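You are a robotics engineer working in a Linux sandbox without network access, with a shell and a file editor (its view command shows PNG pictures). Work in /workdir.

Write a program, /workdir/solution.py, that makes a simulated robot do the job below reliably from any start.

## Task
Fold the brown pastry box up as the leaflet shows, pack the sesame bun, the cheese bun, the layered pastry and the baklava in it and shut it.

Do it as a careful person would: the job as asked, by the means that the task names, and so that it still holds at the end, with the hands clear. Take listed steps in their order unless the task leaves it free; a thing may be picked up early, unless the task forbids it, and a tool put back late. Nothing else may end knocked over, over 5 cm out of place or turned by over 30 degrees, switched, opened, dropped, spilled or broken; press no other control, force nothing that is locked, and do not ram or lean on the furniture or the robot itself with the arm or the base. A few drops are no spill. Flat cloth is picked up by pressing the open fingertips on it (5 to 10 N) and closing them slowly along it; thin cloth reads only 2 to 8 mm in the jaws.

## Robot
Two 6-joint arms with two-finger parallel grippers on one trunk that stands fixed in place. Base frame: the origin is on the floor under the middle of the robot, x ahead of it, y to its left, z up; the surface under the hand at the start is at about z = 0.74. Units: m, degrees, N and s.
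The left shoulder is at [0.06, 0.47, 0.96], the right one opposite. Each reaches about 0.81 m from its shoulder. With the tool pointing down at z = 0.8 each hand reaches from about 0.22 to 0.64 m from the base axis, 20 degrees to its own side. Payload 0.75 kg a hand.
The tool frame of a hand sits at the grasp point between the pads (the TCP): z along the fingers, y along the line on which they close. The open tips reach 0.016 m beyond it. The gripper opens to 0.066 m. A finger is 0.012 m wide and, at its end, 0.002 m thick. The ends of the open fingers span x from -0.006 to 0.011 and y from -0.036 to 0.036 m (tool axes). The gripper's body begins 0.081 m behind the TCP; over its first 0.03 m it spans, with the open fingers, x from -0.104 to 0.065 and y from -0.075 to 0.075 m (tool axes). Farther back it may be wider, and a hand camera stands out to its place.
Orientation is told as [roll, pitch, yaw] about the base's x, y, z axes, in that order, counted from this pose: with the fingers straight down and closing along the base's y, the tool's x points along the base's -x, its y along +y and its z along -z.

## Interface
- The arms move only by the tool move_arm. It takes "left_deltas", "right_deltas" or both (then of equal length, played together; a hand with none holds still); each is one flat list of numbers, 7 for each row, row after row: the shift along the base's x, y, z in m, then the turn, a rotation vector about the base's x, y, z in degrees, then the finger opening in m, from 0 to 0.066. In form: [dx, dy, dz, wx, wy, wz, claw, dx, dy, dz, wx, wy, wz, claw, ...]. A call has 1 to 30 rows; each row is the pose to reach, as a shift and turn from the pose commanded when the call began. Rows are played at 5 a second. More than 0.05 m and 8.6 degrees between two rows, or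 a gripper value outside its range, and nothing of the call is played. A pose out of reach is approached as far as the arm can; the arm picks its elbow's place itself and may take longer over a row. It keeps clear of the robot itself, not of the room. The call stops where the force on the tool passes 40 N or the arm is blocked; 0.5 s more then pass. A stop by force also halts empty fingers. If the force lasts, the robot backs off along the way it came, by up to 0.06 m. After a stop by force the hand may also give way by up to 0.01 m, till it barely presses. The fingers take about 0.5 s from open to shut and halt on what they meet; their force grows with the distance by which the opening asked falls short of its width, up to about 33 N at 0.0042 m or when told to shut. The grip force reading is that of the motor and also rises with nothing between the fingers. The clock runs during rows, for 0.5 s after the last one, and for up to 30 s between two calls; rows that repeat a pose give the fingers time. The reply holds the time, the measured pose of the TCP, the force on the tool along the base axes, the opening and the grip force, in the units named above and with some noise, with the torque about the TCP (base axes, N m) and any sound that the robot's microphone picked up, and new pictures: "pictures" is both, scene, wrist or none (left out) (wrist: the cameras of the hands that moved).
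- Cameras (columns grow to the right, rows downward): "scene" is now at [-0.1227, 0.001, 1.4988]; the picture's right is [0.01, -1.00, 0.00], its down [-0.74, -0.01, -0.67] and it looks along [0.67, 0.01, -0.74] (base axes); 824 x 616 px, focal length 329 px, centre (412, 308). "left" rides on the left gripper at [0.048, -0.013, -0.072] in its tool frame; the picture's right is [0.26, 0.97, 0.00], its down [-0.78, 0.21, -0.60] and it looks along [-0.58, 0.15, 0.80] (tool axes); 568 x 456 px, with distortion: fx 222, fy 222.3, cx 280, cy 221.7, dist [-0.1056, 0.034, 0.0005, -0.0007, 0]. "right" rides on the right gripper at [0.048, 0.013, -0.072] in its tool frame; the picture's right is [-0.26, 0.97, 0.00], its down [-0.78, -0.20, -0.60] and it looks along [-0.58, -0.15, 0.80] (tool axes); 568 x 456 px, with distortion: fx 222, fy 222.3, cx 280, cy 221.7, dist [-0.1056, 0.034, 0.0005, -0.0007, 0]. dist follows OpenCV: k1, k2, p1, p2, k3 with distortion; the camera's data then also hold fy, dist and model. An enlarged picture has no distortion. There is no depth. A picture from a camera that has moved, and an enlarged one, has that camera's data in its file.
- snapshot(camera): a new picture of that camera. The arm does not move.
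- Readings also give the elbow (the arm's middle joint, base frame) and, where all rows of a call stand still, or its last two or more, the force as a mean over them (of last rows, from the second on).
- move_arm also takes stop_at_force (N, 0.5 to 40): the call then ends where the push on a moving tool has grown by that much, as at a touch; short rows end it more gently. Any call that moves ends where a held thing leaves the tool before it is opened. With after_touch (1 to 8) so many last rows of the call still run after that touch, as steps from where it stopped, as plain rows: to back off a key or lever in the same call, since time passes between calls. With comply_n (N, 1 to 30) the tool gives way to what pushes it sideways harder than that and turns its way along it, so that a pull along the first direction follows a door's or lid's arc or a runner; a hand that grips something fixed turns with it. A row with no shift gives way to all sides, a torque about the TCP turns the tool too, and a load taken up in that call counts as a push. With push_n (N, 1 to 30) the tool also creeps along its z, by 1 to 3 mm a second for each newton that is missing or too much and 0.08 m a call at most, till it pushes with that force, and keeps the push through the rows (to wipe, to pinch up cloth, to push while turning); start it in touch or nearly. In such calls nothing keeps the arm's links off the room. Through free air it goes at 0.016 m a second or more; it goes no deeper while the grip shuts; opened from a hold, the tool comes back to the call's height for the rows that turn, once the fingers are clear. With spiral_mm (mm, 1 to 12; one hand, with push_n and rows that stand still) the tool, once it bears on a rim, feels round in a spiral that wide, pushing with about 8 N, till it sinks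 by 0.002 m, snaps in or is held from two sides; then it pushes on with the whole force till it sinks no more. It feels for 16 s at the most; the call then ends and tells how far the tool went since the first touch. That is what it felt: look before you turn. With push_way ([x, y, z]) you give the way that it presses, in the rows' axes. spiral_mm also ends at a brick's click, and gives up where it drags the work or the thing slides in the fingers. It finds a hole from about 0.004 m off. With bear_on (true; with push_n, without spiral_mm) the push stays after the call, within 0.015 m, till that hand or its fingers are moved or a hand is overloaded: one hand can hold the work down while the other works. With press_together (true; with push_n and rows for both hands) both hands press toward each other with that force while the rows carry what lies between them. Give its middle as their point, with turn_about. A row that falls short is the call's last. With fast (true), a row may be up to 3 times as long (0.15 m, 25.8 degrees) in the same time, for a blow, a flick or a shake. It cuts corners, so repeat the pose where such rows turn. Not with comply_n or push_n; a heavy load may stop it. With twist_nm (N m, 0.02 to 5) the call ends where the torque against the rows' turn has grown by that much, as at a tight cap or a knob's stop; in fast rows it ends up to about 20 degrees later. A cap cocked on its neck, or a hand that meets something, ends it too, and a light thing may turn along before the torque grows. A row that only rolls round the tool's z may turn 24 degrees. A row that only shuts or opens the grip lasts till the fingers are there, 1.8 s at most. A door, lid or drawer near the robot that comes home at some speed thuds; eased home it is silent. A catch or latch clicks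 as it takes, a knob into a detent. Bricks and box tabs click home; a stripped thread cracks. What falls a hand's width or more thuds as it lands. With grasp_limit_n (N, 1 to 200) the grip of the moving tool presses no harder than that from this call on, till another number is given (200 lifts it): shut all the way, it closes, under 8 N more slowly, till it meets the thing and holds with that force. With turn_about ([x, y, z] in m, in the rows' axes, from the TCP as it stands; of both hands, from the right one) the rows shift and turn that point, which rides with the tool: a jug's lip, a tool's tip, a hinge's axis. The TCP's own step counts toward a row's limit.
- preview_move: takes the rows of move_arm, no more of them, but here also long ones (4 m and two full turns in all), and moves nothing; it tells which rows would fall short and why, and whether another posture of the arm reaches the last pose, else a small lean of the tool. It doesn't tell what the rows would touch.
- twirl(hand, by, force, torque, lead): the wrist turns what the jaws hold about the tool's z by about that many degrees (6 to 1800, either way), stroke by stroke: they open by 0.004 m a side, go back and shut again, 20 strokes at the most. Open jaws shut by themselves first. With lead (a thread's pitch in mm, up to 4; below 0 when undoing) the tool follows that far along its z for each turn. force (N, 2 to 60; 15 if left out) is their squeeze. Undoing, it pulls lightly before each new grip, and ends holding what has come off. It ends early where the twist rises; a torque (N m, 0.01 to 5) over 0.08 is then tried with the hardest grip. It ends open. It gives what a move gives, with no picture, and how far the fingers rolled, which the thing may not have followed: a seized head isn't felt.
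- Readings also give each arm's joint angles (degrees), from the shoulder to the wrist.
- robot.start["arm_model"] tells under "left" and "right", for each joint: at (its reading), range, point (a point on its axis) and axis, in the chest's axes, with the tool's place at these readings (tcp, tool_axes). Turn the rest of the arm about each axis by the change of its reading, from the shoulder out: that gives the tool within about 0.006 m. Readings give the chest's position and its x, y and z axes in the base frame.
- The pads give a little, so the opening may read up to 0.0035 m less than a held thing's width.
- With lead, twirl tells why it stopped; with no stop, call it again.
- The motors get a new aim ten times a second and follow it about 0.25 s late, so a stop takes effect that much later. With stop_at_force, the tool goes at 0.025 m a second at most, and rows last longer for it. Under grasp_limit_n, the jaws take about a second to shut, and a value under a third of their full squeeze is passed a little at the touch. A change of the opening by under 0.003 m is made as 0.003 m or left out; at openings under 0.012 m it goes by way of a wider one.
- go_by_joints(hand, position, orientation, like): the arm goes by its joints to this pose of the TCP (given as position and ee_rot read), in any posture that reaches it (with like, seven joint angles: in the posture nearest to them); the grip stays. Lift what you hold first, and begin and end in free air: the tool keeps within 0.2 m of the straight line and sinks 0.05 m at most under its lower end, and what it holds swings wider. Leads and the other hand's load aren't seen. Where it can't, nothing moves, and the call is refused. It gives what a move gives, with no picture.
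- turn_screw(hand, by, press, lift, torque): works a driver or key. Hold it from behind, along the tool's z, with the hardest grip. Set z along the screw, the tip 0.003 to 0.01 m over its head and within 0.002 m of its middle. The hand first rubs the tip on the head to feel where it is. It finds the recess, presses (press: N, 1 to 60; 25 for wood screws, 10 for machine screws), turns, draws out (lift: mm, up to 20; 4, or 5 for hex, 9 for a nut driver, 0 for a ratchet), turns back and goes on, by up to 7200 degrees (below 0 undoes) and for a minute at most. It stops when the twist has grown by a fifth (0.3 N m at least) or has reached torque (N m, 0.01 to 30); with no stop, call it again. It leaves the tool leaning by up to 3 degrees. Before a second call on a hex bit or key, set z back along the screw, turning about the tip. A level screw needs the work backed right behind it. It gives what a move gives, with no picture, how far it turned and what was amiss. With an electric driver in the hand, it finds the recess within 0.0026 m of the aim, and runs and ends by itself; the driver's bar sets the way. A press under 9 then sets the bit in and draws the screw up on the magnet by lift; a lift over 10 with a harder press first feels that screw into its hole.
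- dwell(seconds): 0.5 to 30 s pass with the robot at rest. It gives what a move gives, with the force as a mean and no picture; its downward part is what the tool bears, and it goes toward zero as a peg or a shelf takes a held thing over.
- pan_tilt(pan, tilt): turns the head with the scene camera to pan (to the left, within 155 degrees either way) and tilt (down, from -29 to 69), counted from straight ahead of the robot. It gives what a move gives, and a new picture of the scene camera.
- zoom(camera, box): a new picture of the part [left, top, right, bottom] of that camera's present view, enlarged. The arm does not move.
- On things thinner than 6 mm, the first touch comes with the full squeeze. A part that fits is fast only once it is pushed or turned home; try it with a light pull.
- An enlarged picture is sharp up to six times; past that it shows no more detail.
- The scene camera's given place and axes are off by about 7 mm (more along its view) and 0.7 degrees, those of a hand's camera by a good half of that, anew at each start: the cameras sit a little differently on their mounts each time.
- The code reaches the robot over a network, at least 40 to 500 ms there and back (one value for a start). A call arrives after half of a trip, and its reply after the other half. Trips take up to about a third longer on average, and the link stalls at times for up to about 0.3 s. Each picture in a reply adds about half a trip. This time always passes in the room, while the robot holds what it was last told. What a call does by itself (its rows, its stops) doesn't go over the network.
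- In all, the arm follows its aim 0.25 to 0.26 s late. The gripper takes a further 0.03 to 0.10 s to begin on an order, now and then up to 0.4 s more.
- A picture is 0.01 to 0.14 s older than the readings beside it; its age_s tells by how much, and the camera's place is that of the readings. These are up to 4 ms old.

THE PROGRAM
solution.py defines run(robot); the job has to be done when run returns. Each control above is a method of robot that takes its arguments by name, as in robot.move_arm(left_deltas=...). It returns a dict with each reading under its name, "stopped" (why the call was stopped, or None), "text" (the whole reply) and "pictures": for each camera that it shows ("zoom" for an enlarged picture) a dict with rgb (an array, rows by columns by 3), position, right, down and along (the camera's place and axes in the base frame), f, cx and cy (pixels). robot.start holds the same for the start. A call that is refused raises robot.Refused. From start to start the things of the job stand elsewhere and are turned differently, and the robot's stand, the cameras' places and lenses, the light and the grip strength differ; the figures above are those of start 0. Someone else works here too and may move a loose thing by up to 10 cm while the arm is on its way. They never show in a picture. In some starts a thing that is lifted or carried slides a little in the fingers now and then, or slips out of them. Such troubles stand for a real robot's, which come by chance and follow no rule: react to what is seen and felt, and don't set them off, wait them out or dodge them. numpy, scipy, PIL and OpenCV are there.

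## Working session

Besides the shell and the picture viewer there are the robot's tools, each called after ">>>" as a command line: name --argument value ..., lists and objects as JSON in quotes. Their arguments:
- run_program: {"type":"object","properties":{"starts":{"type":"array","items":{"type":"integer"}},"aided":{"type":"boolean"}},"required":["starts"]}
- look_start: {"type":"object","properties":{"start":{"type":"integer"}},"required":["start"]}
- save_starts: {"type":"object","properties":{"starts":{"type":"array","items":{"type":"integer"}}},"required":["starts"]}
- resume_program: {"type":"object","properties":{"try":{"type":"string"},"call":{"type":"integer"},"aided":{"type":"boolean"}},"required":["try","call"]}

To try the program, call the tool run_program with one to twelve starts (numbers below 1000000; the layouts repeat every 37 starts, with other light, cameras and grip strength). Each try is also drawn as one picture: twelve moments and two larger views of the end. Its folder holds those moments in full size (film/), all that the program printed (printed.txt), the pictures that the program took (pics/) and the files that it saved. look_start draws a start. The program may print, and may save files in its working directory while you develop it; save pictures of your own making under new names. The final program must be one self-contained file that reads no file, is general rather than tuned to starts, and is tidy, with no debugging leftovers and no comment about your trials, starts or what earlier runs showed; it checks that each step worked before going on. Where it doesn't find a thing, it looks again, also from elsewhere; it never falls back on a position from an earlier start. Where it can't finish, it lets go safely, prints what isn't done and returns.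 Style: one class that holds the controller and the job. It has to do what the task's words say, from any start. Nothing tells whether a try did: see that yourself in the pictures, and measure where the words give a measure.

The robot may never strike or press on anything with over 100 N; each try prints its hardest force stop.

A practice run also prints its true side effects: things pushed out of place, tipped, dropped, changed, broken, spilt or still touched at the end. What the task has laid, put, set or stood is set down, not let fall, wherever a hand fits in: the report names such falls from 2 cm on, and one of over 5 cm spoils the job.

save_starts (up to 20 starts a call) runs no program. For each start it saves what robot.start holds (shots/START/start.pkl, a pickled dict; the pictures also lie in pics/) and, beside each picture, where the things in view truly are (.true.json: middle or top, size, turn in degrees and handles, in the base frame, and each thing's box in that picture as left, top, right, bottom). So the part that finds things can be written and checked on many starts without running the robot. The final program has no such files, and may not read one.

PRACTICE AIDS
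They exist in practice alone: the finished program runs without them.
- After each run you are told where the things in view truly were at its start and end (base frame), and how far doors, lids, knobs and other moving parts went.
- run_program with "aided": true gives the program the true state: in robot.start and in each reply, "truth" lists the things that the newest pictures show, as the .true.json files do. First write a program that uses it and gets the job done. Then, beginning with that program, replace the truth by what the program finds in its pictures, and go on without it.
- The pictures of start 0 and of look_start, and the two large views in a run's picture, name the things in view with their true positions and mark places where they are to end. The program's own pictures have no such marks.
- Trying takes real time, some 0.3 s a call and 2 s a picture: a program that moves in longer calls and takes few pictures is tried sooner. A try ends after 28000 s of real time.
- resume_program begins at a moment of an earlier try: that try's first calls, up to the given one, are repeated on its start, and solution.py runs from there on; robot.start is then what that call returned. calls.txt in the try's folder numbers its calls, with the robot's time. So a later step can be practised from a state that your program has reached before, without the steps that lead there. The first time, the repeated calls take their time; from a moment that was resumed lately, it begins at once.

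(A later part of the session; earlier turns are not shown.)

```bash
cd /workdir; cat src/b_ctrl.py
```

```text
class Setback(Exception):
    """A step did not go as planned."""


class PastryBoxJob:
    """Drives both arms in calibrated coordinates and does the job."""

    def __init__(self, robot):
        self.robot = robot
        self.reading = dict(robot.start)
        self.head = robot.start["pictures"][SCENE]
        self.joint_offset = {hand: np.zeros(6) for hand in MIRROR}
        self.mount = {camera: np.zeros(6) for camera in (LEFT, RIGHT, SCENE)}
        self.box, self.folds = None, np.zeros(PANEL_COUNT)
        self.hands = {hand: SimpleNamespace(finger=0, lag=np.zeros(6), trim=np.zeros(6)) for hand in MIRROR}
        for hand, state in self.hands.items():
            self.take_up(hand)
            state.sent = state.sent[0], TOOL_DOWN

    # ------------------------------------------------------------ motion

    def call(self, control, **arguments):
        try:
            reply = getattr(self.robot, control)(**arguments)
        except self.robot.Refused as refusal:
            raise Setback(f"{control} was refused: {refusal}") from None
        self.reading.update(reply)
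        return reply

    def told_pose(self, hand):
        R = Rotation.from_euler("xyz", self.reading[hand + "_ee_rot"], degrees=True).as_matrix() @ TOOL_DOWN
        return np.array(self.reading[hand + "_position"]), R

    def joints(self, hand):
        coarse = np.radians(self.reading[hand + "_joint angles"])[[0, 1, 3, 4, 5, 6]]
        q = inverse(hand, *self.told_pose(hand), coarse)
        return coarse if q is None else q

    def gap(self, hand):
        return self.reading[hand + "_grip_width"]

    def tip_in_tool(self, hand, gap):
        """The steered point: the end of one finger's inner face, or midway between the two."""
        return vec(TIP_X, self.hands[hand].finger * gap / 2, TIP_Z)

    def tip(self, hand):
        p, R = forward(hand, self.joints(hand) + self.joint_offset[hand])
        return p + R @ self.tip_in_tool(hand, self.gap(hand))

    def miss(self, hand):
        """How far the tip is from where it was sent."""
        return self.tip(hand) - self.hands[hand].p

    def steer_finger(self, hand, finger):
        state = self.hands[hand]
        state.p = state.p + state.R[:, 1] * (finger - state.finger) * state.gap / 2
        state.finger = finger

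    def resting_command(self, hand):
        """The command that keeps the hand where it is; the robot falls back on it after a stop."""
        q = self.joints(hand)
        return forward(hand, q - sag(hand, q))

    def take_up(self, hand):
        """Goes on from where the hand is."""
        state = self.hands[hand]
        state.p, state.R = self.tip(hand), forward(hand, self.joints(hand) + self.joint_offset[hand])[1]
        state.q, state.gap, state.push, state.sent = self.joints(hand), self.gap(hand), NONE, self.resting_command(hand)

    def posture(self, hand, p, R, gap, near=None):
        """Joint readings that put the tip at p, None if the arm has none."""
        q = inverse(hand, p - R @ self.tip_in_tool(hand, gap), R, near)
        if q is None:
            return None
        q = q - self.joint_offset[hand]
        return q if ((q > JOINT_RANGE[:, 0]) & (q < JOINT_RANGE[:, 1])).all() else None

    def spread_out(self, paths, step, twist):
        """Fills the paths in with small steps, the same number for each hand."""
        keys = ("p", "R", "gap", "push")
        rows = {hand: [{key: getattr(self.hands[hand], key) for key in keys}] for hand in paths}
        for k in range(max(map(len, paths.values()))):
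            legs = {hand: (rows[hand][-1], {**rows[hand][-1], **path[min(k, len(path) - 1)]})
                    for hand, path in paths.items()}
            count = max(max(np.linalg.norm(b["p"] - a["p"]) / step, np.linalg.norm(turn_between(b["R"], a["R"])) / twist)
                        for a, b in legs.values())
            count = max(1, int(np.ceil(count - 1e-6)))
            for hand, (a, b) in legs.items():
                for share in np.arange(1, count + 1) / count:
                    row = {key: a[key] * (1 - share) + b[key] * share for key in ("p", "gap", "push")}
                    rows[hand].append({**row, "R": turn(turn_between(b["R"], a["R"]) * share) @ a["R"]})
        return {hand: path[1:] for hand, path in rows.items()}

    def commands(self, hand, rows):
        """Poses to command so that the soft joints reach the rows and press with the rows' push."""
        state, out = self.hands[hand], []
        last, lag = state.q, state.lag
        for row in rows:
            q = self.posture(hand, row["p"], row["R"], row["gap"], last)
            if q is None or row["p"][2] < TABLE - 0.006:
                raise Setback(f"the {hand} hand cannot go to {np.round(row['p'], 3)}")
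            lag, last = np.clip(lag + (q - last) / np.radians(0.25), -1, 1), q
            give = jacobian(hand, q, self.tip_in_tool(hand, row["gap"])).T @ row["push"] / JOINT_STIFFNESS
            droop = sag(hand, q)
            lead = (JOINT_FRICTION + FRICTION_PER_SAG * np.abs(droop)) * lag
            out.append((*forward(hand, q - droop + lead + give + state.trim), row["gap"]))
        return out, dict(rows[-1], q=last, lag=lag)

    def move(self, paths, step=0.03, twist=7, hold=0, **options):
        """Moves the hands along lists of waypoints, each with any of p, R, gap and push, and stays hold rows."""
        paths = {hand: [path] if isinstance(path, dict) else path for hand, path in paths.items()}
        rows = {hand: path + path[-1:] * hold for hand, path in self.spread_out(paths, step, twist).items()}
        planned = {hand: self.commands(hand, path) for hand, path in rows.items()}
        reply = self.play([dict(zip(rows, poses)) for poses in zip(*(poses for poses, _ in planned.values()))], **options)
        for hand, (_, reached) in planned.items():
            vars(self.hands[hand]).update(reached)
        return reply

    def within_limits(self, goals):
        """The commands with more of them in between wherever a step is longer than the robot allows."""
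        rows = [{hand: self.hands[hand].sent for hand in goals[0]}]
        for goal in goals:
            legs = {hand: (p, R, goal[hand][0] - p, turn_between(goal[hand][1], R)) for hand, (p, R, *_) in rows[-1].items()}
            count = 1 + int(max(max(np.linalg.norm(leg[2]) / 0.048, np.linalg.norm(leg[3]) / 8.3) for leg in legs.values()))
            rows += [{hand: (p + shift * share, turn(twist * share) @ R, goal[hand][2])
                      for hand, (p, R, shift, twist) in legs.items()} for share in np.arange(1, count + 1) / count]
        return rows[1:]

    def play(self, goals, pictures=None, carrying=False, **options):
        """Sends the commands; card that slips from between the fingers halts the robot but is no reason to end."""
        while goals:
            goals = self.within_limits(goals)
            batch, goals = goals[:30], goals[30:]
            for hand in batch[0]:
                p0, R0 = self.hands[hand].sent
                options[hand + "_deltas"] = [float(x) for p, R, gap in (row[hand] for row in batch)
                                             for x in (*(p - p0), *turn_between(R, R0), np.clip(gap, 0, FULL_GAP))]
            if pictures and not goals:
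                options["pictures"] = pictures
            reply = self.call("move_arm", **options)
            slipped = re.search(r"row (\d+).*left the tool", reply["stopped"] or "")
            if slipped and not carrying:
                resting = {hand: (*state.sent, state.gap) for hand, state in self.hands.items()}
                goals = [{**resting, **row} for row in batch[int(slipped[1]) - 1:] + goals]
                for hand, state in self.hands.items():
                    state.sent = self.resting_command(hand)
            elif reply["stopped"] or "short" in reply["text"]:
                for hand in (MIRROR if reply["stopped"] else batch[0]):
                    self.take_up(hand)
                raise Setback(f"the arm was stopped: {reply['stopped'] or 'out of reach'}")
            else:
                for hand, (p, R, _) in batch[-1].items():
                    self.hands[hand].sent = p, R
        return reply

    def settle(self, hand):
        """In free air: takes out what the tip is still off."""
        state = self.hands[hand]
        state.trim = np.clip(state.trim + state.q - self.joints(hand), -0.02, 0.02)

    def travel(self, goals, **options):
        """Long moves through free air, evenly in the joints and never lower than their ends."""
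        paths = {}
        for hand, goal in goals.items():
            state = self.hands[hand]
            goal = {"R": state.R, "gap": state.gap, **goal}
            q = self.posture(hand, goal["p"], goal["R"], goal["gap"])
            if q is None:
                raise Setback(f"the {hand} hand cannot reach {np.round(goal['p'], 3)}")
            paths[hand], state.trim = [], np.zeros(6)
            count = 2 + int(np.abs(q - state.q).max() / np.radians(7))
            for share in np.arange(1, count + 1) / count:
                p, R = forward(hand, state.q + (q - state.q) * share + self.joint_offset[hand])
                p = p + R @ self.tip_in_tool(hand, goal["gap"])
                p[2] = max(p[2], min(state.p[2], goal["p"][2]))
                paths[hand].append(dict(p=p, R=R, gap=goal["gap"], push=NONE))
        return self.move(paths, step=0.047, twist=8.2, **options)

    def raised(self, hand, height):
        p = self.hands[hand].p
        return vec(p[0], p[1], max(p[2], TABLE + height))

    def lift(self, *hands, height=0.1):
        """Takes the hands straight up, with the jaws a little open so that no card comes along."""
        self.move({hand: [dict(push=NONE), dict(p=self.raised(hand, height), gap=max(self.hands[hand].gap, 0.012))]
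                   for hand in hands})

    def park(self, *hands):
        for hand in hands:
            self.steer_finger(hand, 0)
        if any(self.hands[hand].p[2] < TABLE + 0.09 for hand in hands):
            self.lift(*hands)
        self.travel({hand: dict(p=vec(0.33, -0.44 * MIRROR[hand], 1.0), R=self.leaning(0, 0, 45, False)) for hand in hands},
                    hold=1)
        for hand in hands:
            self.resync(hand)

    def resync(self, hand):
        """In free air: a hand that rests far from its goal shows that the robot's commanded pose is another."""
        state = self.hands[hand]
        (p, R), (goal, axes) = self.told_pose(hand), forward(hand, state.q)
        if np.linalg.norm(p - goal) > 0.005 or np.linalg.norm(turn_between(R, axes)) > 1.5:
            state.sent = state.sent[0] + p - goal, R @ axes.T @ state.sent[1]

    # ------------------------------------------------------------ the box's frame

    def at(self, x, y, z=0.0):
        return apply(self.box, vec(x, y, z))

    def way(self, x, y, z=0.0):
        return self.box[:3, :3] @ vec(x, y, z)

    def in_box(self, p):
        return (p - self.box[:3, 3]) @ self.box[:3, :3]

    def leaning(self, to_x, to_y, facing, in_box=True):
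        """Tool orientation with the wrist leaning toward X and Y and the hand's camera facing a bearing."""
        c, s = cos_sin(facing)
        R = tool_axes(-vec(*np.tan(np.radians([to_x, to_y])), 1), vec(-s, c, 0))
        return self.box[:3, :3] @ R if in_box else R

    def reaching(self, hand, points, facing, lean=(0, 0), reach=0.575):
        """The orientation with the least added lean toward the shoulder that brings all points within reach."""
        toward = unit((shoulder(hand) - np.mean(points, 0))[:2]) @ self.box[:2, :2]
        for extra in np.arange(0, 1.3, 0.05):
            R = self.leaning(*np.degrees(np.arctan(np.tan(np.radians(lean)) + extra * toward)), facing)
            if np.linalg.norm(np.array(points) - R[:, 2] * (WRIST_TO_TCP + TIP_Z) - shoulder(hand), axis=1).max() < reach:
                return R
        raise Setback(f"the box is out of the {hand} hand's reach")

    def tip_clearance(self, hand, R):
        """How far the lowest corner of the fingertip lies below the steered point."""
        finger = self.hands[hand].finger
        thickness = abs(R[2, 1]) if finger == 0 else max(0, -finger * R[2, 1])
        return abs(R[2, 0]) * TIP_HALF_WIDTH + thickness * TIP_THICKNESS

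    # ------------------------------------------------------------ seeing

    def camera_pose(self, view, joint_offset, mount):
        pose = view.told @ nudge(mount)
        if view.camera == SCENE:
            return pose
        true, told = (rigid(*forward(view.camera, view.q + offset)[::-1]) for offset in (joint_offset, 0))
        return true @ np.linalg.inv(told) @ pose

    def view(self, camera, picture):
        view = make_view(picture)
        view.camera, view.q = camera, None if camera == SCENE else self.joints(camera)
        view.pose = self.camera_pose(view, self.joint_offset.get(camera), self.mount[camera])
        return view

    def hand_view(self, hand):
        return self.view(hand, self.call("snapshot", camera=hand)["pictures"][hand])

    def scene_view(self, points):
        """An enlarged picture of the head camera that shows all the points."""
        head = self.view(SCENE, self.head)
        pixels, size = project(head, points), np.array(head.rgb.shape[1::-1])
        half = np.minimum(((pixels.max(0) - pixels.min(0)) / size).max() / 2 * size + 12, size / 2)
        middle = np.clip((pixels.max(0) + pixels.min(0)) / 2, half, size - half)
        window = [int(x) for x in (*(middle - half), *(middle + half))]
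        return self.view(SCENE, self.call("zoom", camera=SCENE, box=window)["pictures"]["zoom"])

    def box_view(self):
        poses = panel_poses(self.box, self.folds)
        return self.scene_view(np.vstack([apply(T, np.c_[panel[3], np.zeros(len(panel[3]))])
                                          for T, panel in zip(poses, PANELS)]))

    def find_blank(self):
        """Finds the flat blank anywhere on the table and returns a close view of it with the fit."""
        self.head = self.call("pan_tilt", pan=8, tilt=54)["pictures"][SCENE]
        view = self.view(SCENE, self.head)
        spread = (0.01, 0.01, 0.01, 0.5, 0.5, 3)
        fits = [fit_box([view], pose, self.folds, spread, reaches=(6, 4, 3, 3)) for pose in blank_candidates(view)]
        self.box = max(fits, key=lambda fit: fit.hits).pose
        view = self.box_view()
        fit = fit_box([view], self.box, self.folds, (0.02, 0.02, 0.02, 2, 2, 3))
        if fit.quality < 0.5:
            raise Setback("the flat box is not in sight")
        self.box = flat_pose(*fit.pose[:2, 3], turn_between(fit.pose[:3, :3], np.eye(3))[2])
        return view, fit

    def look(self, free=(), hands=(), scene=True, **options):
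        """Brings the box's place and the creases in free up to date."""
        views = [self.box_view()] * scene + [self.hand_view(hand) for hand in hands]
        fit = fit_box(views, self.box, self.folds, (0.01, 0.01, 1e-4, 0.01, 0.01, 3), free,
                      **{"reaches": (20, 12, 8, 5, 3, 3), **options})
        self.box, self.folds = flat_pose(*fit.pose[:2, 3], turn_between(fit.pose[:3, :3], np.eye(3))[2]), fit.folds
        return fit

    # ------------------------------------------------------------ calibration

    def calibrate(self):
        """Finds the joints' offsets and the cameras' places from pictures of the blank in several postures."""
        postures = {LEFT: [(0, 0, 90), (-25, 0, 45), (20, 0, 0), (0, 30, -30), (0, 0, -90), (0, -20, 10)],
                    RIGHT: [(-10, -25, 90), (0, -5, 80), (-30, -10, 55), (-20, -35, 35), (15, -20, 5), (-5, -30, -25)]}
        shots = [self.measure_shot(*self.find_blank())]
        for hand, over in ((LEFT, -0.03), (RIGHT, -0.13)):
            for to_x, to_y, facing in postures[hand]:
                R, p = self.leaning(to_x, to_y, facing, False), self.at(0, over, 0.13)
                p[0] = np.clip(p[0], 0.33, 0.46)
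                while np.linalg.norm(p - R[:, 2] * (WRIST_TO_TCP + TIP_Z) - shoulder(hand)) > 0.575:
                    p[1] -= 0.01 * MIRROR[hand]
                reply = self.travel({hand: dict(p=p, R=R, gap=FULL_GAP)}, hold=2, pictures="wrist")
                view = self.view(hand, reply["pictures"][hand])
                fit = self.fit_loosely(view, self.tip(hand))
                if fit.quality > 0.7 and fit.hits > 60:
                    shots.append(self.measure_shot(view, fit))
                    self.solve_calibration(shots)
            self.park(hand)

    def fit_loosely(self, view, tip):
        """Fits the blank to a picture of a hand whose pose may be some degrees off."""
        best = None
        for tilt in [NONE] + [sign * 3 * axis for axis in (X, Y, Z) for sign in (1, -1)]:
            start = rigid(turn(tilt), tip - turn(tilt) @ tip) @ self.box
            fit = fit_box([view], start, self.folds, (0.02, 0.02, 0.02, 6, 6, 6), reaches=(20, 14, 10, 7, 5, 3, 3))
            if best is None or fit.hits > best.hits:
                best = fit
            if best.quality > 0.9:
                break
        return best

    @staticmethod
    def measure_shot(view, fit):
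        """The blank's pose before the camera, with weights that allow for what the model leaves out."""
        lever = np.radians(np.cross(np.eye(3), fit.pose[:3, 3] - view.pose[:3, 3]).T)
        carry = np.block([[np.eye(3), lever], [np.zeros((3, 3)), np.eye(3)]])
        covariance = fit.covariance + carry @ np.diag([0.0004] * 3 + [0.1 * (view.camera != SCENE)] * 3) ** 2 @ carry.T
        return SimpleNamespace(view=view, seen=fit.pose, then=view.pose, weights=np.linalg.inv(np.linalg.cholesky(covariance)))

    def solve_calibration(self, shots):
        joint_spread = np.radians([0.6, 0.8, 0.8, 2.2, 2.2, 2.2])
        hand_spread, scene_spread = [0.003] * 3 + [0.35] * 3, [0.006, 0.006, 0.01, 0.6, 0.6, 0.6]
        spread = np.r_[joint_spread, joint_spread, hand_spread, hand_spread, scene_spread]

        def unpack(x):
            parts = (x[:30] * spread).reshape(5, 6)
            return (dict(zip((LEFT, RIGHT), parts)), dict(zip((LEFT, RIGHT, SCENE), parts[2:])),
                    self.box @ nudge(vec(x[30] / 100, x[31] / 100, 0, 0, 0, x[32])))

        def misfit(x):
            offsets, mounts, box = unpack(x)
            out = [x[:30]]
            for shot in shots:
                camera = shot.view.camera
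                seen = shot.then @ np.linalg.inv(self.camera_pose(shot.view, offsets.get(camera), mounts[camera])) @ box
                out.append(shot.weights @ np.r_[seen[:3, 3] - shot.seen[:3, 3], turn_between(seen[:3, :3], shot.seen[:3, :3])])
            return np.concatenate(out)

        solution = least_squares(misfit, np.zeros(33), loss="soft_l1", f_scale=2)
        self.joint_offset, self.mount, self.box = unpack(solution.x)
        for hand, state in self.hands.items():
            sent = state.sent
            self.take_up(hand)
            state.sent = sent
        return solution
```

```bash
cd /workdir; cat src/c_job.py; cat src/dev.py; cat mk2.py
```

```text
    # ------------------------------------------------------------ holding and dragging

    def hover(self, hand, p, R, gap, finger=0, height=0.1):
        """Brings the tip to p from above."""
        if self.hands[hand].p[2] < TABLE + height - 0.005:
            self.lift(hand, height=height)
        self.steer_finger(hand, finger)
        self.travel({hand: dict(p=vec(p[0], p[1], max(p[2], TABLE + height)), R=R, gap=gap)})
        self.move({hand: dict(p=p)}, hold=1)
        self.settle(hand)

    def press_down(self, hand, x, y, R, force, gap=0.0, height=CARD):
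        """Sets the fingertips on the card and leaves them pressing."""
        self.steer_finger(hand, 0)
        spot = self.at(x, y, height + self.tip_clearance(hand, R))
        self.hover(hand, spot + 0.014 * Z, R, gap)
        self.move({hand: [dict(p=spot), dict(push=-force / 2 * Z), dict(push=-force * Z)]}, step=0.005)

    def drag(self, goal, spots, force=9):
        """Slides the box to a pose under a fingertip of each hand."""
        shift, twist = goal[:3, 3] - self.box[:3, 3], turn_between(goal[:3, :3], self.box[:3, :3])
        count = 2 + int((np.linalg.norm(shift) + np.radians(abs(twist[2])) * 0.2) / 0.022)
        poses = [rigid(turn(twist * share) @ self.box[:3, :3], self.box[:3, 3] + shift * share)
                 for share in np.linspace(0, 1.15, count + 1)]
        paths = {}
        for hand, (x, y) in spots.items():
            track = np.array([apply(pose, vec(x, y, CARD)) for pose in poses])
            R = self.reaching(hand, track, 45 if hand == LEFT else 20, (0, -12 * MIRROR[hand]))
            self.press_down(hand, x, y, R, force)
            track[:, 2] = self.hands[hand].p[2]
            paths[hand] = [dict(p=b, push=force * (0.45 * unit(b - a) - Z)) for a, b in zip(track, track[1:])]
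            paths[hand].append(dict(push=-force * Z))
        self.move(paths, step=0.03)
        self.box = poses[round(count / 1.15)]
        self.park(*spots)

    def slide(self, goal, force=10):
        """Slides the box to a pose under the two fingertips that press on it."""
        state, start = self.hands[LEFT], self.box
        shift, twist = goal[:3, 3] - start[:3, 3], turn_between(goal[:3, :3], start[:3, :3])
        count, path, last = 2 + int(max(np.linalg.norm(shift) / 0.02, abs(twist[2]) / 6)), [], state.p
        for share in np.linspace(0, 1.1, count + 1)[1:]:
            motion = rigid(turn(twist * share) @ start[:3, :3], start[:3, 3] + shift * share) @ np.linalg.inv(start)
            p = apply(motion, state.p)
            path.append(dict(p=p, R=motion[:3, :3] @ state.R, push=force * (0.45 * unit(p - last) - Z)))
            last = p
        self.move({LEFT: path + [dict(push=-force * Z)]})
        self.box = goal

    # ------------------------------------------------------------ folding

    def pry(self, hand, hinge, out, length, R, force):
        """Pushes one open finger against the edge of a flat panel and lifts the edge by friction."""
        finger = int(np.sign(R[:, 1] @ self.way(*out)))
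        self.steer_finger(hand, finger)
        inward = -self.way(*out)
        edge = self.at(*(hinge + out * length)) + self.tip_clearance(hand, R) * Z
        self.hover(hand, edge - inward * 0.01 + 0.014 * Z, R, FULL_GAP, finger, height=0.075)
        holder = OTHER[hand]
        holding = self.hands[holder].push
        self.move({hand: [dict(p=edge - inward * 0.01), dict(push=-5 * Z), dict(p=edge),
                          dict(push=inward * force / 2 - 5 * Z), dict(push=inward * force - 4 * Z)],
                   holder: [{}, {}, {}, dict(push=holding - inward * force / 4), dict(push=holding - inward * force / 2)]},
                  step=0.005)
        start = self.tip(hand)
        arc = [dict(p=start, push=force * inward)]
        for angle in range(5, 41, 5):
            c, s = cos_sin(angle)
            ease = np.interp(angle, (20, 40), (force, 6))
            arc.append(dict(p=start + length * ((1 - c) * inward + s * Z), push=ease * inward))
        self.move({hand: arc, holder: [{}] * 6 + [dict(push=holding)]}, hold=1)
        if self.miss(hand) @ inward < 0.009:
            return True
        self.move({hand: [dict(push=NONE), dict(p=edge - inward * 0.012 + 0.05 * Z)]})
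        self.lift(hand, height=0.075)
        return False

    def sweep(self, hand, hinge, out, radius, angles, gaps=None, force=2.0, **options):
        """Leads a fingertip round a crease, behind the panel that it pushes over."""
        path = []
        for k, angle in enumerate(angles):
            c, s = cos_sin(angle)
            along, normal = c * out + s * Z, c * Z - s * out
            path.append(dict(p=self.at(*(hinge + along * radius + (Z - normal) * CARD / 2)), push=force * self.way(*normal)))
            if gaps is not None:
                path[-1]["gap"] = np.interp(angle, *gaps)
        self.move({hand: path}, **options)

    def raise_side(self, e, y, top=136):
        hinge, out = vec(e * SIDE_X, y, 0), e * X
        for force in ((16, 18, 18, 18) if e > 0 else (9, 12, 15, 15)):
            if self.pry(LEFT, hinge, out, 0.0535, self.leaning(e * 8, 0, 90), force):
                break
            self.look([SIDE[e]], hands=[LEFT], scene=False, reaches=(12, 8, 5, 3, 3))
        else:
            raise Setback("the side could not be lifted")
        self.sweep(LEFT, hinge, out, 0.044, np.linspace(52, top, 11), ((50, 110), (FULL_GAP, 0.03)), hold=18, pictures="wrist")
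        self.truth('held')
        self.sweep(LEFT, hinge, out, 0.046, (120, 105, 90, 75), force=0)
        self.lift(LEFT)
        self.folds[SIDE[e]] = 0.58 * top

    def on_panel(self, panel, folds, point, along, normal):
        """Tip and tool for jaws that straddle a panel at a point, all given in the flat blank."""
        T = panel_poses(self.box, folds)[panel]
        return dict(p=apply(T, point), R=T[:3, :3] @ tool_axes(along, normal))

    def fork_on_ear(self, e, f, angle, side=94):
        """Jaws that straddle an ear from above; the hand's camera swings round the far side."""
        folds = self.folds.copy()
        folds[EAR[e, f]], folds[SIDE[e]] = angle, side
        c, s = cos_sin(np.interp(angle, (60, 100), (24, 0)) if f < 0 else 0)
        return self.on_panel(EAR[e, f], folds, vec(e * 0.118, f * 0.125, 0), vec(-e * c, f * s, 0), -f * Z)

    def fold_ear(self, e, f, top):
        start = max(self.folds[EAR[e, f]], 15)
        grip = self.fork_on_ear(e, f, start)
        spot = self.fork_on_ear(e, f, self.folds[EAR[e, f]], self.folds[SIDE[e]])["p"]
        self.hover(LEFT, spot + 0.04 * Z, grip["R"], 0.045)
        self.move({LEFT: [dict(p=spot), dict(p=grip["p"], gap=0.0)]}, step=0.015, hold=4, grasp_limit_n=12)
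        self.move({LEFT: [self.fork_on_ear(e, f, angle) for angle in np.linspace(start, top, 19)[1:]]}, twist=8.2, hold=14)
        back = [self.fork_on_ear(e, f, angle) for angle in np.linspace(top, 0.56 * top, 10)[1:]]
        self.move({LEFT: back + [dict(gap=0.02), {}, dict(p=back[-1]["p"] + 0.07 * Z)]}, twist=8.2)
        self.folds[EAR[e, f]] = 0.56 * top

    def rolled(self, outward, sideways):
        """Tool that closes across the front wall, leaning out from the wall and along it."""
        return self.box[:3, :3] @ turn(outward * X) @ turn(sideways * Y) @ self.leaning(0, 0, 0, False)

    def raise_front(self):
        self.hover(RIGHT, self.at(0, -0.2135, 0.015), self.rolled(8, 0), FULL_GAP, -1, height=0.075)
        holding = self.hands[LEFT].push
        self.move({RIGHT: [dict(p=self.at(0, -0.2135, 0.001)), dict(push=-5 * Z), dict(p=self.at(0, -0.2035, 0.001)),
                           dict(push=self.way(0, 4, -5)), dict(push=self.way(0, 8, -4))],
                   LEFT: [{}, {}, {}, dict(push=holding - self.way(0, 2)), dict(push=holding - self.way(0, 4))]}, step=0.005)
        y0 = self.in_box(self.tip(RIGHT))[1]
        path = [dict(p=self.at(0, y0 + y, z), R=self.rolled(lean, 0), push=self.way(0, force))
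                for y, z, lean, force in ((0, 0.003, 8, 8), (0.001, 0.009, 8, 8), (0.002, 0.015, 8, 7), (0.004, 0.021, 8, 5),
                                          (0.008, 0.027, 9, 4), (0.016, 0.031, 11, 3), (0.032, 0.031, 16, 2),
                                          (0.053, 0.027, 22, 2), (0.075, 0.024, 28, 2))]
        self.move({RIGHT: path, LEFT: [{}] * 4 + [dict(push=holding)]}, step=0.012)
        self.peek('pried')
        self.sweep(RIGHT, vec(0, -END_Y, 0), -Y, 0.04, np.linspace(45, 100, 7), force=3, hold=15)
        self.peek('held')
        self.sweep(RIGHT, vec(0, -END_Y, 0), -Y, 0.042, (85, 70, 60), force=0)
        self.move({RIGHT: dict(p=self.at(0, -0.175, 0.125))})

    def on_inner_wall(self, front, over, reach):
        """A point of the inner wall's outer face, in the box's frame."""
        folds = np.zeros(PANEL_COUNT)
        top = min(0.8 * over, 90)
        folds[[FRONT, TOP, INNER]] = front, top, over - top
        return apply(panel_poses(np.eye(4), folds)[INNER], vec(0, -0.152 - reach, -CARD / 2))

    def roll_pose(self, front, over, lean, reach):
        """One fingertip on the inner wall near its end, the other behind the front wall."""
        p, (c, s) = self.on_inner_wall(front, over, reach), cos_sin(over)
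        slack = np.interp(over, (135, 165), (0.008, 0.001))
        gap = min((p[1] + END_Y + CARD / 2 + slack) / cos_sin(lean)[0], 0.064) if over > 80 else 0.064
        push = self.way(0, c, -s) * np.interp(over, (20, 60, 140, 165), (0, 4, 4, 0))
        return dict(p=self.at(*p), R=self.rolled(lean, np.interp(lean, (0, 30), (-32, 0))), gap=gap, push=push)

    def roll_inner_wall(self):
        start = self.roll_pose(self.folds[FRONT], 12, 35, 0.042)
        self.hover(RIGHT, start["p"] - self.way(0, 0.018), start["R"], 0.064, 1, height=0.125)
        self.move({RIGHT: [self.roll_pose(front, 12, 35, 0.042) for front in (60, 75, 88)]}, step=0.015)
        for steps in (((35, 35, 0.043), (55, 34, 0.043), (75, 32, 0.043), (90, 26, 0.042), (105, 18, 0.042), (120, 10, 0.042)), ((135, 5, 0.042),),
                     ((150, 2, 0.042),), ((160, 0, 0.04),), ((170, 0, 0.036),), ((180, 0, 0.032),)):
            self.move({RIGHT: [self.roll_pose(90, *step) for step in steps]}, step=0.01, twist=6, hold=1, grasp_limit_n=200)
            self.peek(str(steps[-1]))
        self.move({RIGHT: dict(gap=0.004)}, hold=3)
        self.peek('squeezed')
        self.mark('squeezed')
        self.move({RIGHT: dict(gap=0.012, p=self.hands[RIGHT].p + self.way(0, 0.002))}, hold=2)
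        self.peek('eased')
        self.move({RIGHT: dict(push=NONE, gap=0.025, p=self.hands[RIGHT].p + self.way(0, 0.006))}, hold=2)
        self.peek('open')
        self.lift(RIGHT)

    def fork_on_wing(self, e, angle, depth=0.0):
        """Jaws that straddle a wing from above, tilted away from the lid."""
        folds = self.folds.copy()
        folds[WING[e]], (c, s) = angle, cos_sin(20)
        along = vec(-e * s, -c, 0)
        return self.on_panel(WING[e], folds, vec(e * 0.111, 0.285, 0) + along * depth, along, -e * Z)

    def pinch_on_wing(self, e, angle, aside=0.0, above=0.0):
        """One finger's corner behind the lid, the other one's pad on the wing's free edge and later on its face."""
        (c, s), corner = cos_sin(angle), vec(-0.019, 0, -CARD / 2)
        span = vec(0.046 * c + s * CARD / 2, 0, 0.046 * s - c * CARD / 2) - corner
        slant = max(0, np.arctan2(span[0], span[2]) - np.arcsin(0.008 / np.linalg.norm(span)))
        closing, outward = about_y(slant) @ Z, about_y(slant) @ X
        gap = span @ closing if span[0] > 0 else (corner[0] * s - CARD / 2) / c + CARD / 2
        p = corner + closing * gap / 2 + outward * (TIP_HALF_WIDTH + aside) + vec(LID_X, 0.268 + above, 0)
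        along, mirror = -cos_sin(20)[0] * Y - cos_sin(20)[1] * outward, vec(e, 1, 1)
        return dict(self.on_panel(LID, self.folds, p * mirror, along * mirror, -e * closing * mirror), gap=gap)

    def fold_wing(self, e):
        self.hover(LEFT, **self.fork_on_wing(e, 0, -0.045), gap=0.04, height=0.27)
        self.move({LEFT: [self.fork_on_wing(e, 0), dict(gap=0.0)]}, step=0.02, hold=4, grasp_limit_n=20)
        self.move({LEFT: [self.fork_on_wing(e, angle) for angle in np.linspace(0, 136, 18)[1:]]}, twist=8.2, hold=10)
        back = [self.fork_on_wing(e, angle) for angle in np.linspace(136, 75, 9)[1:]]
        self.move({LEFT: back + [dict(gap=0.016), {}, self.fork_on_wing(e, 75, -0.045)]}, twist=8.2)
        self.peek('forked'); self.mark('forked%d'%e)
        self.pinch_wing(e)

    def pinch_wing(self, e):
        rest = self.folds[WING[e]]
        self.move({LEFT: [dict(self.pinch_on_wing(e, rest, *off), gap=FULL_GAP) for off in ((0.03, 0.055), (0.03, 0), (0, 0))]}, twist=8.2, step=0.02)
        self.glance('beside')
        for angles in ((rest,), (80, 90), (100, 110), (117, 125), (140, 160), (180,)):
            self.move({LEFT: [self.pinch_on_wing(e, angle) for angle in angles]}, step=0.005, twist=5, hold=1, grasp_limit_n=200)
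            self.glance(str(angles))
        self.move({LEFT: {}}, hold=8)
        self.move({LEFT: [self.pinch_on_wing(e, angle) for angle in (150, 130, 115, 100)] + [dict(self.pinch_on_wing(e, 95), gap=0.06), {},
                   dict(self.pinch_on_wing(e, 95, 0.035, 0.1), gap=0.06)]}, step=0.015)
        self.peek('done')

    def fork_on_flap(self, angle, folds):
        folds = folds.copy()
        folds[FLAP] = angle
        return self.on_panel(FLAP, folds, vec(0, 0.346, 0), -Y, -Z)

    def hold_front_wall(self, force=16):
        self.press_down(RIGHT, 0, -0.087, self.leaning(0, -30, -90), force, 0.06, height=WALL + CARD)

    def behind_lid(self, rise, reach, lean):
        """A fingertip on the outer face of the lid, with the back wall as far up as it goes before the lid bends."""
        folds = np.zeros(PANEL_COUNT)
        folds[BACK] = min(rise, np.interp(rise, (0, 20, 100), (0, 12, 90)))
        folds[LID] = rise - folds[BACK]
        T = panel_poses(self.box, folds)[LID]
        return dict(p=apply(T, vec(0, LID_START + reach, -CARD / 2)), R=self.leaning(0, lean, 0))

    def meet_edge(self, hand, edge, inward, R, force):
        """Sets one open finger on the table beside the card and slides it against the edge."""
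        state, holder = self.hands[hand], OTHER[hand]
        finger = -int(np.sign(R[:, 1] @ inward))
        self.steer_finger(hand, finger)
        beside = edge - inward * 0.008 + self.tip_clearance(hand, R) * Z
        self.hover(hand, beside + 0.014 * Z, R, FULL_GAP, finger, height=0.075)
        self.move({hand: [dict(p=beside), dict(push=-3 * Z)]}, step=0.005, hold=1)
        state.p[2], state.lag = self.tip(hand)[2], np.zeros(6)
        holding, goal = self.hands[holder].push, state.p + inward * 0.008
        for bearing in (3, 0.5, -2):
            self.move({hand: [dict(push=-bearing * Z), dict(p=goal), dict(push=inward * 4 - bearing * Z)]}, step=0.004, hold=1)
            if self.miss(hand) @ inward > -0.003:
                break
        state.p += inward * (self.miss(hand) @ inward)
        self.move({hand: [dict(push=inward * 2), dict(p=state.p - 0.003 * Z), {}, dict(push=inward * force)],
                   holder: [{}, {}, {}, dict(push=holding - inward * force / 2)]}, hold=1)

    def on_front_wall(self, height, tilt=0):
        """Jaws across the rolled wall, with the tray tipped about its back edge."""
        R = turn(-tilt * X)
        p = vec(0, END_Y, min(tilt / 5000, 0.003)) + R @ vec(0, -0.088 - END_Y, height)
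        return dict(p=self.at(*p), R=self.box[:3, :3] @ R @ self.leaning(0, 0, 0, False))

    def crease_back_wall(self):
        """Tips the empty tray against the flat lid, so that the lid stands off the table afterwards."""
        self.hover(LEFT, **self.on_front_wall(0.03), gap=0.03)
        self.move({LEFT: dict(gap=0.0)}, hold=4, grasp_limit_n=20)
        self.move({LEFT: [self.on_front_wall(0.03, tilt) for tilt in range(5, 66, 5)]}, hold=8)
        self.peek('tilted')
        self.move({LEFT: [self.on_front_wall(0.03, tilt) for tilt in (*range(60, 5, -5), 7, 4, 2, 0)]})
        self.move({LEFT: dict(gap=0.03)}, hold=1)
        self.lift(LEFT)

    def raise_lid(self):
        start = self.behind_lid(12, 0.245, 30)
        self.hover(LEFT, start["p"], start["R"], FULL_GAP, 1, height=0.15)
        rising = [self.behind_lid(*step) for step in ((14, 0.215, 30), (28, 0.205, 30), (45, 0.195, 30), (58, 0.18, 25), (72, 0.165, 12),
                                                     (86, 0.16, 0), (100, 0.16, 0), (115, 0.165, 0), (126, 0.165, 0))]
        self.move({LEFT: rising})
        self.move({RIGHT: [dict(push=NONE), dict(p=self.at(0, -0.1, 0.075)), dict(p=self.at(0, -0.2, 0.12))]})
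        self.peek('126')
        closing = [self.behind_lid(rise, 0.165, 0) for rise in (135, 145, 155)]
        self.move({LEFT: closing}, hold=12)
        self.peek('155')
        self.move({LEFT: closing[::-1] + rising[:3:-1]})
        self.move({LEFT: dict(p=self.hands[LEFT].p - 0.085 * self.hands[LEFT].R[:, 2])})
        self.peek('free')


# ======================= DEV ONLY
import pickle, base64, builtins, sys, traceback, time
np.set_printoptions(precision=1,suppress=True,linewidth=220)
def print(*a):
    with open('log.txt','a') as f: builtins.print(*a,file=f)
TN={'front wall':FRONT,'wall top':TOP,'inner wall':INNER,'back wall':BACK,'lid':LID,'lid flap':FLAP,'right side':7,'left side':8,'right lid wing':9,'left lid wing':10,'right front ear':11,'right back ear':12,'left front ear':13,'left back ear':14}
SN=['B','fw','top','in','bw','lid','flap','S+','S-','W+','W-','E+f','E+b','E-f','E-b']
class Dev(PastryBoxJob):
    def __init__(s,robot):
        s.n=0; s.T={}; s.quiet=False
        if STATE:
            import zlib; d=pickle.loads(zlib.decompress(base64.b64decode(STATE))); s.__dict__.update(d); s.robot=robot; s.reading={**s.reading,**robot.start}
        else: super().__init__(robot)
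        s.note(robot.start)
    def mark(s,name):
        d={k:v for k,v in s.__dict__.items() if k not in('robot',)}
        d['reading']={k:v for k,v in s.reading.items() if k not in('pictures','truth')}; d['head']={**s.head,'rgb':np.zeros_like(s.head['rgb'])[:,:,:3]}
        import zlib
        open('state_%s.txt'%name,'w').write('%d %s'%(s.n,base64.b64encode(zlib.compress(pickle.dumps(d))).decode())); print('=====',name,'call',s.n,'t',s.reading['t'])
    def note(s,r):
        for t in r.get('truth') or []: s.T[t['name'].replace('brown pastry box ','')]={**t,'n':s.n}
    def call(s,control,**kw):
        s.n+=1; r=super().call(control,**kw); s.note(r)
        snd=[l for l in r['text'].split('\n') if 'sound' in l.lower() or 'click' in l.lower()]
        if snd: print('SOUND',snd)
        if r.get('stopped') or 'short' in r['text']: print('STOPPED',r.get('stopped'),[l for l in r['text'].split('\n') if 'short' in l])
        return r
    def move(s,paths,**kw):
        try: return super().move(paths,**kw)
        finally:
            fr=sys._getframe(1)
            if fr.f_code.co_name=='travel':
                with open('joints.txt','a') as f:
                    for h in paths: f.write(' '.join(map(str,[MIRROR[h],*s.hands[h].q,*s.hands[h].lag,*s.joints(h)]))+'\n')
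            if not s.quiet and s.box is not None and fr.f_code.co_name not in('park','lift','calibrate','travel'): s.show('%s:%d'%(fr.f_code.co_name,fr.f_lineno),paths)
    def show(s,tag,hs=MIRROR):
        for h in hs:
            A=s.box[:3,:3]; print(f'[{s.n}]',tag,h[0],'B',s.in_box(s.tip(h))*1000,'err',s.miss(h)@A*1000,'F',np.array(s.reading[h+'_ft_force'])@A,'g %.1f'%(s.gap(h)*1000),'q',np.round(np.degrees(s.joints(h))).astype(int))
    def truth(s,tag='',fit=None):
        b=s.T.get('brown pastry box',{}); yaw=turn_between(s.box[:3,:3],np.eye(3))[2]
        print('  >',tag,'[%d]'%s.n,'true',b.get('centre'),b.get('yaw'),'tilt',b.get('tilt'),'est-true',(s.box[:2,3]-b['centre'][:2])*1000 if b else s.box[:2,3]*1000,'%.1f'%yaw,'q %.2f'%fit.quality if fit else '',
          ' '.join('%s=%.*f%s%s'%(SN[i],int(i in (1,2,3)),s.T[k]['now'],'' if s.T[k]['n']>=s.n-2 else '?','' if s.T[k]['now']==s.folds[i] else '/%.0f'%s.folds[i]) for k,i in TN.items() if k in s.T and (abs(s.T[k]['now'])>0.9 or abs(s.folds[i])>.9)))
    def resync(s,h):
        p=s.hands[h].sent[0]; super().resync(h)
        if s.hands[h].sent[0] is not p: print('RESYNC',h,(s.hands[h].sent[0]-p)*1e3)
    def true_fold(s,i): return s.T[[k for k in TN if TN[k]==i][0]]['now']
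    def cheat(s):
        for k,i in TN.items():
            if k in s.T: s.folds[i]=s.T[k]['now']
    def look(s,*a,**kw):
        fit=super().look(*a,**kw); s.truth('look:'+sys._getframe(1).f_code.co_name,fit); return fit
    def peek(s,tag=''):
        v=s.box_view(); s.cheat()
        b=s.T.get('brown pastry box',{})
        fit=fit_box([v],s.box,s.folds,(0.02,0.02,1e-4,.01,.01,5),reaches=(30,20,12,8,5,3,3))
        if fit.quality>.5: s.box=flat_pose(*fit.pose[:2,3],turn_between(fit.pose[:3,:3],np.eye(3))[2])
        s.truth(tag,fit)
    def glance(s,tag=''):
        s.box_view(); s.truth(tag)
    def measure_shot(s,view,fit):
        print('shot',view.camera,'q %.2f hits %d'%(fit.quality,fit.hits),None if view.q is None else np.round(np.degrees(view.q))); return PastryBoxJob.measure_shot(view,fit)
    def solve_calibration(s,shots):
        s.sol=None; r=super().solve_calibration(shots); s.sol=(r.cost,np.sqrt(np.diag(np.linalg.inv(r.jac.T@r.jac))),np.linalg.norm(r.fun[30:].reshape(-1,6),axis=1)); return r
    def calibrate(s):
        super().calibrate(); print('cal cost %.1f'%s.sol[0],s.sol[2])
        for h in MIRROR: print(h,np.degrees(s.joint_offset[h]),s.mount[h]*[1e3,1e3,1e3,1,1,1])
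        print('scene',s.mount[SCENE]*[1e3,1e3,1e3,1,1,1]); s.truth('cal')
def run(robot):
    b=Dev(robot)
    try: experiment(b)
    except Exception: print(traceback.format_exc())
def close_up(b,hand,pt,half,name):
    v=b.hand_view(hand); c=np.clip(project(v,pt[None])[0],half+1,np.array([567,455])-half)
    r=b.call('zoom',camera=hand,box=[int(c[0]-half),int(c[1]-half*.8),int(c[0]+half),int(c[1]+half*.8)])
    cv2.imwrite(name,(255*(r['pictures']['zoom']['rgb'][::-1,::-1,2::-1]/255)**.5).astype(np.uint8))
import sys,glob
# mk2.py EXP [RUN STAGE]
parts=sorted(glob.glob('src/[a-z]_*.py'))+['src/dev.py','ex/%s.py'%sys.argv[1]]; st='None'
if len(sys.argv)>2:
    d=glob.glob('runs/%s*'%sys.argv[2])[0]; n,b=open('%s/state_%s.txt'%(d,sys.argv[3])).read().split(); st=repr(b); print('resume',d,'call',n)
open('solution.py','w').write(''.join(open(p).read() for p in parts)+'STATE=%s\n'%st)
```

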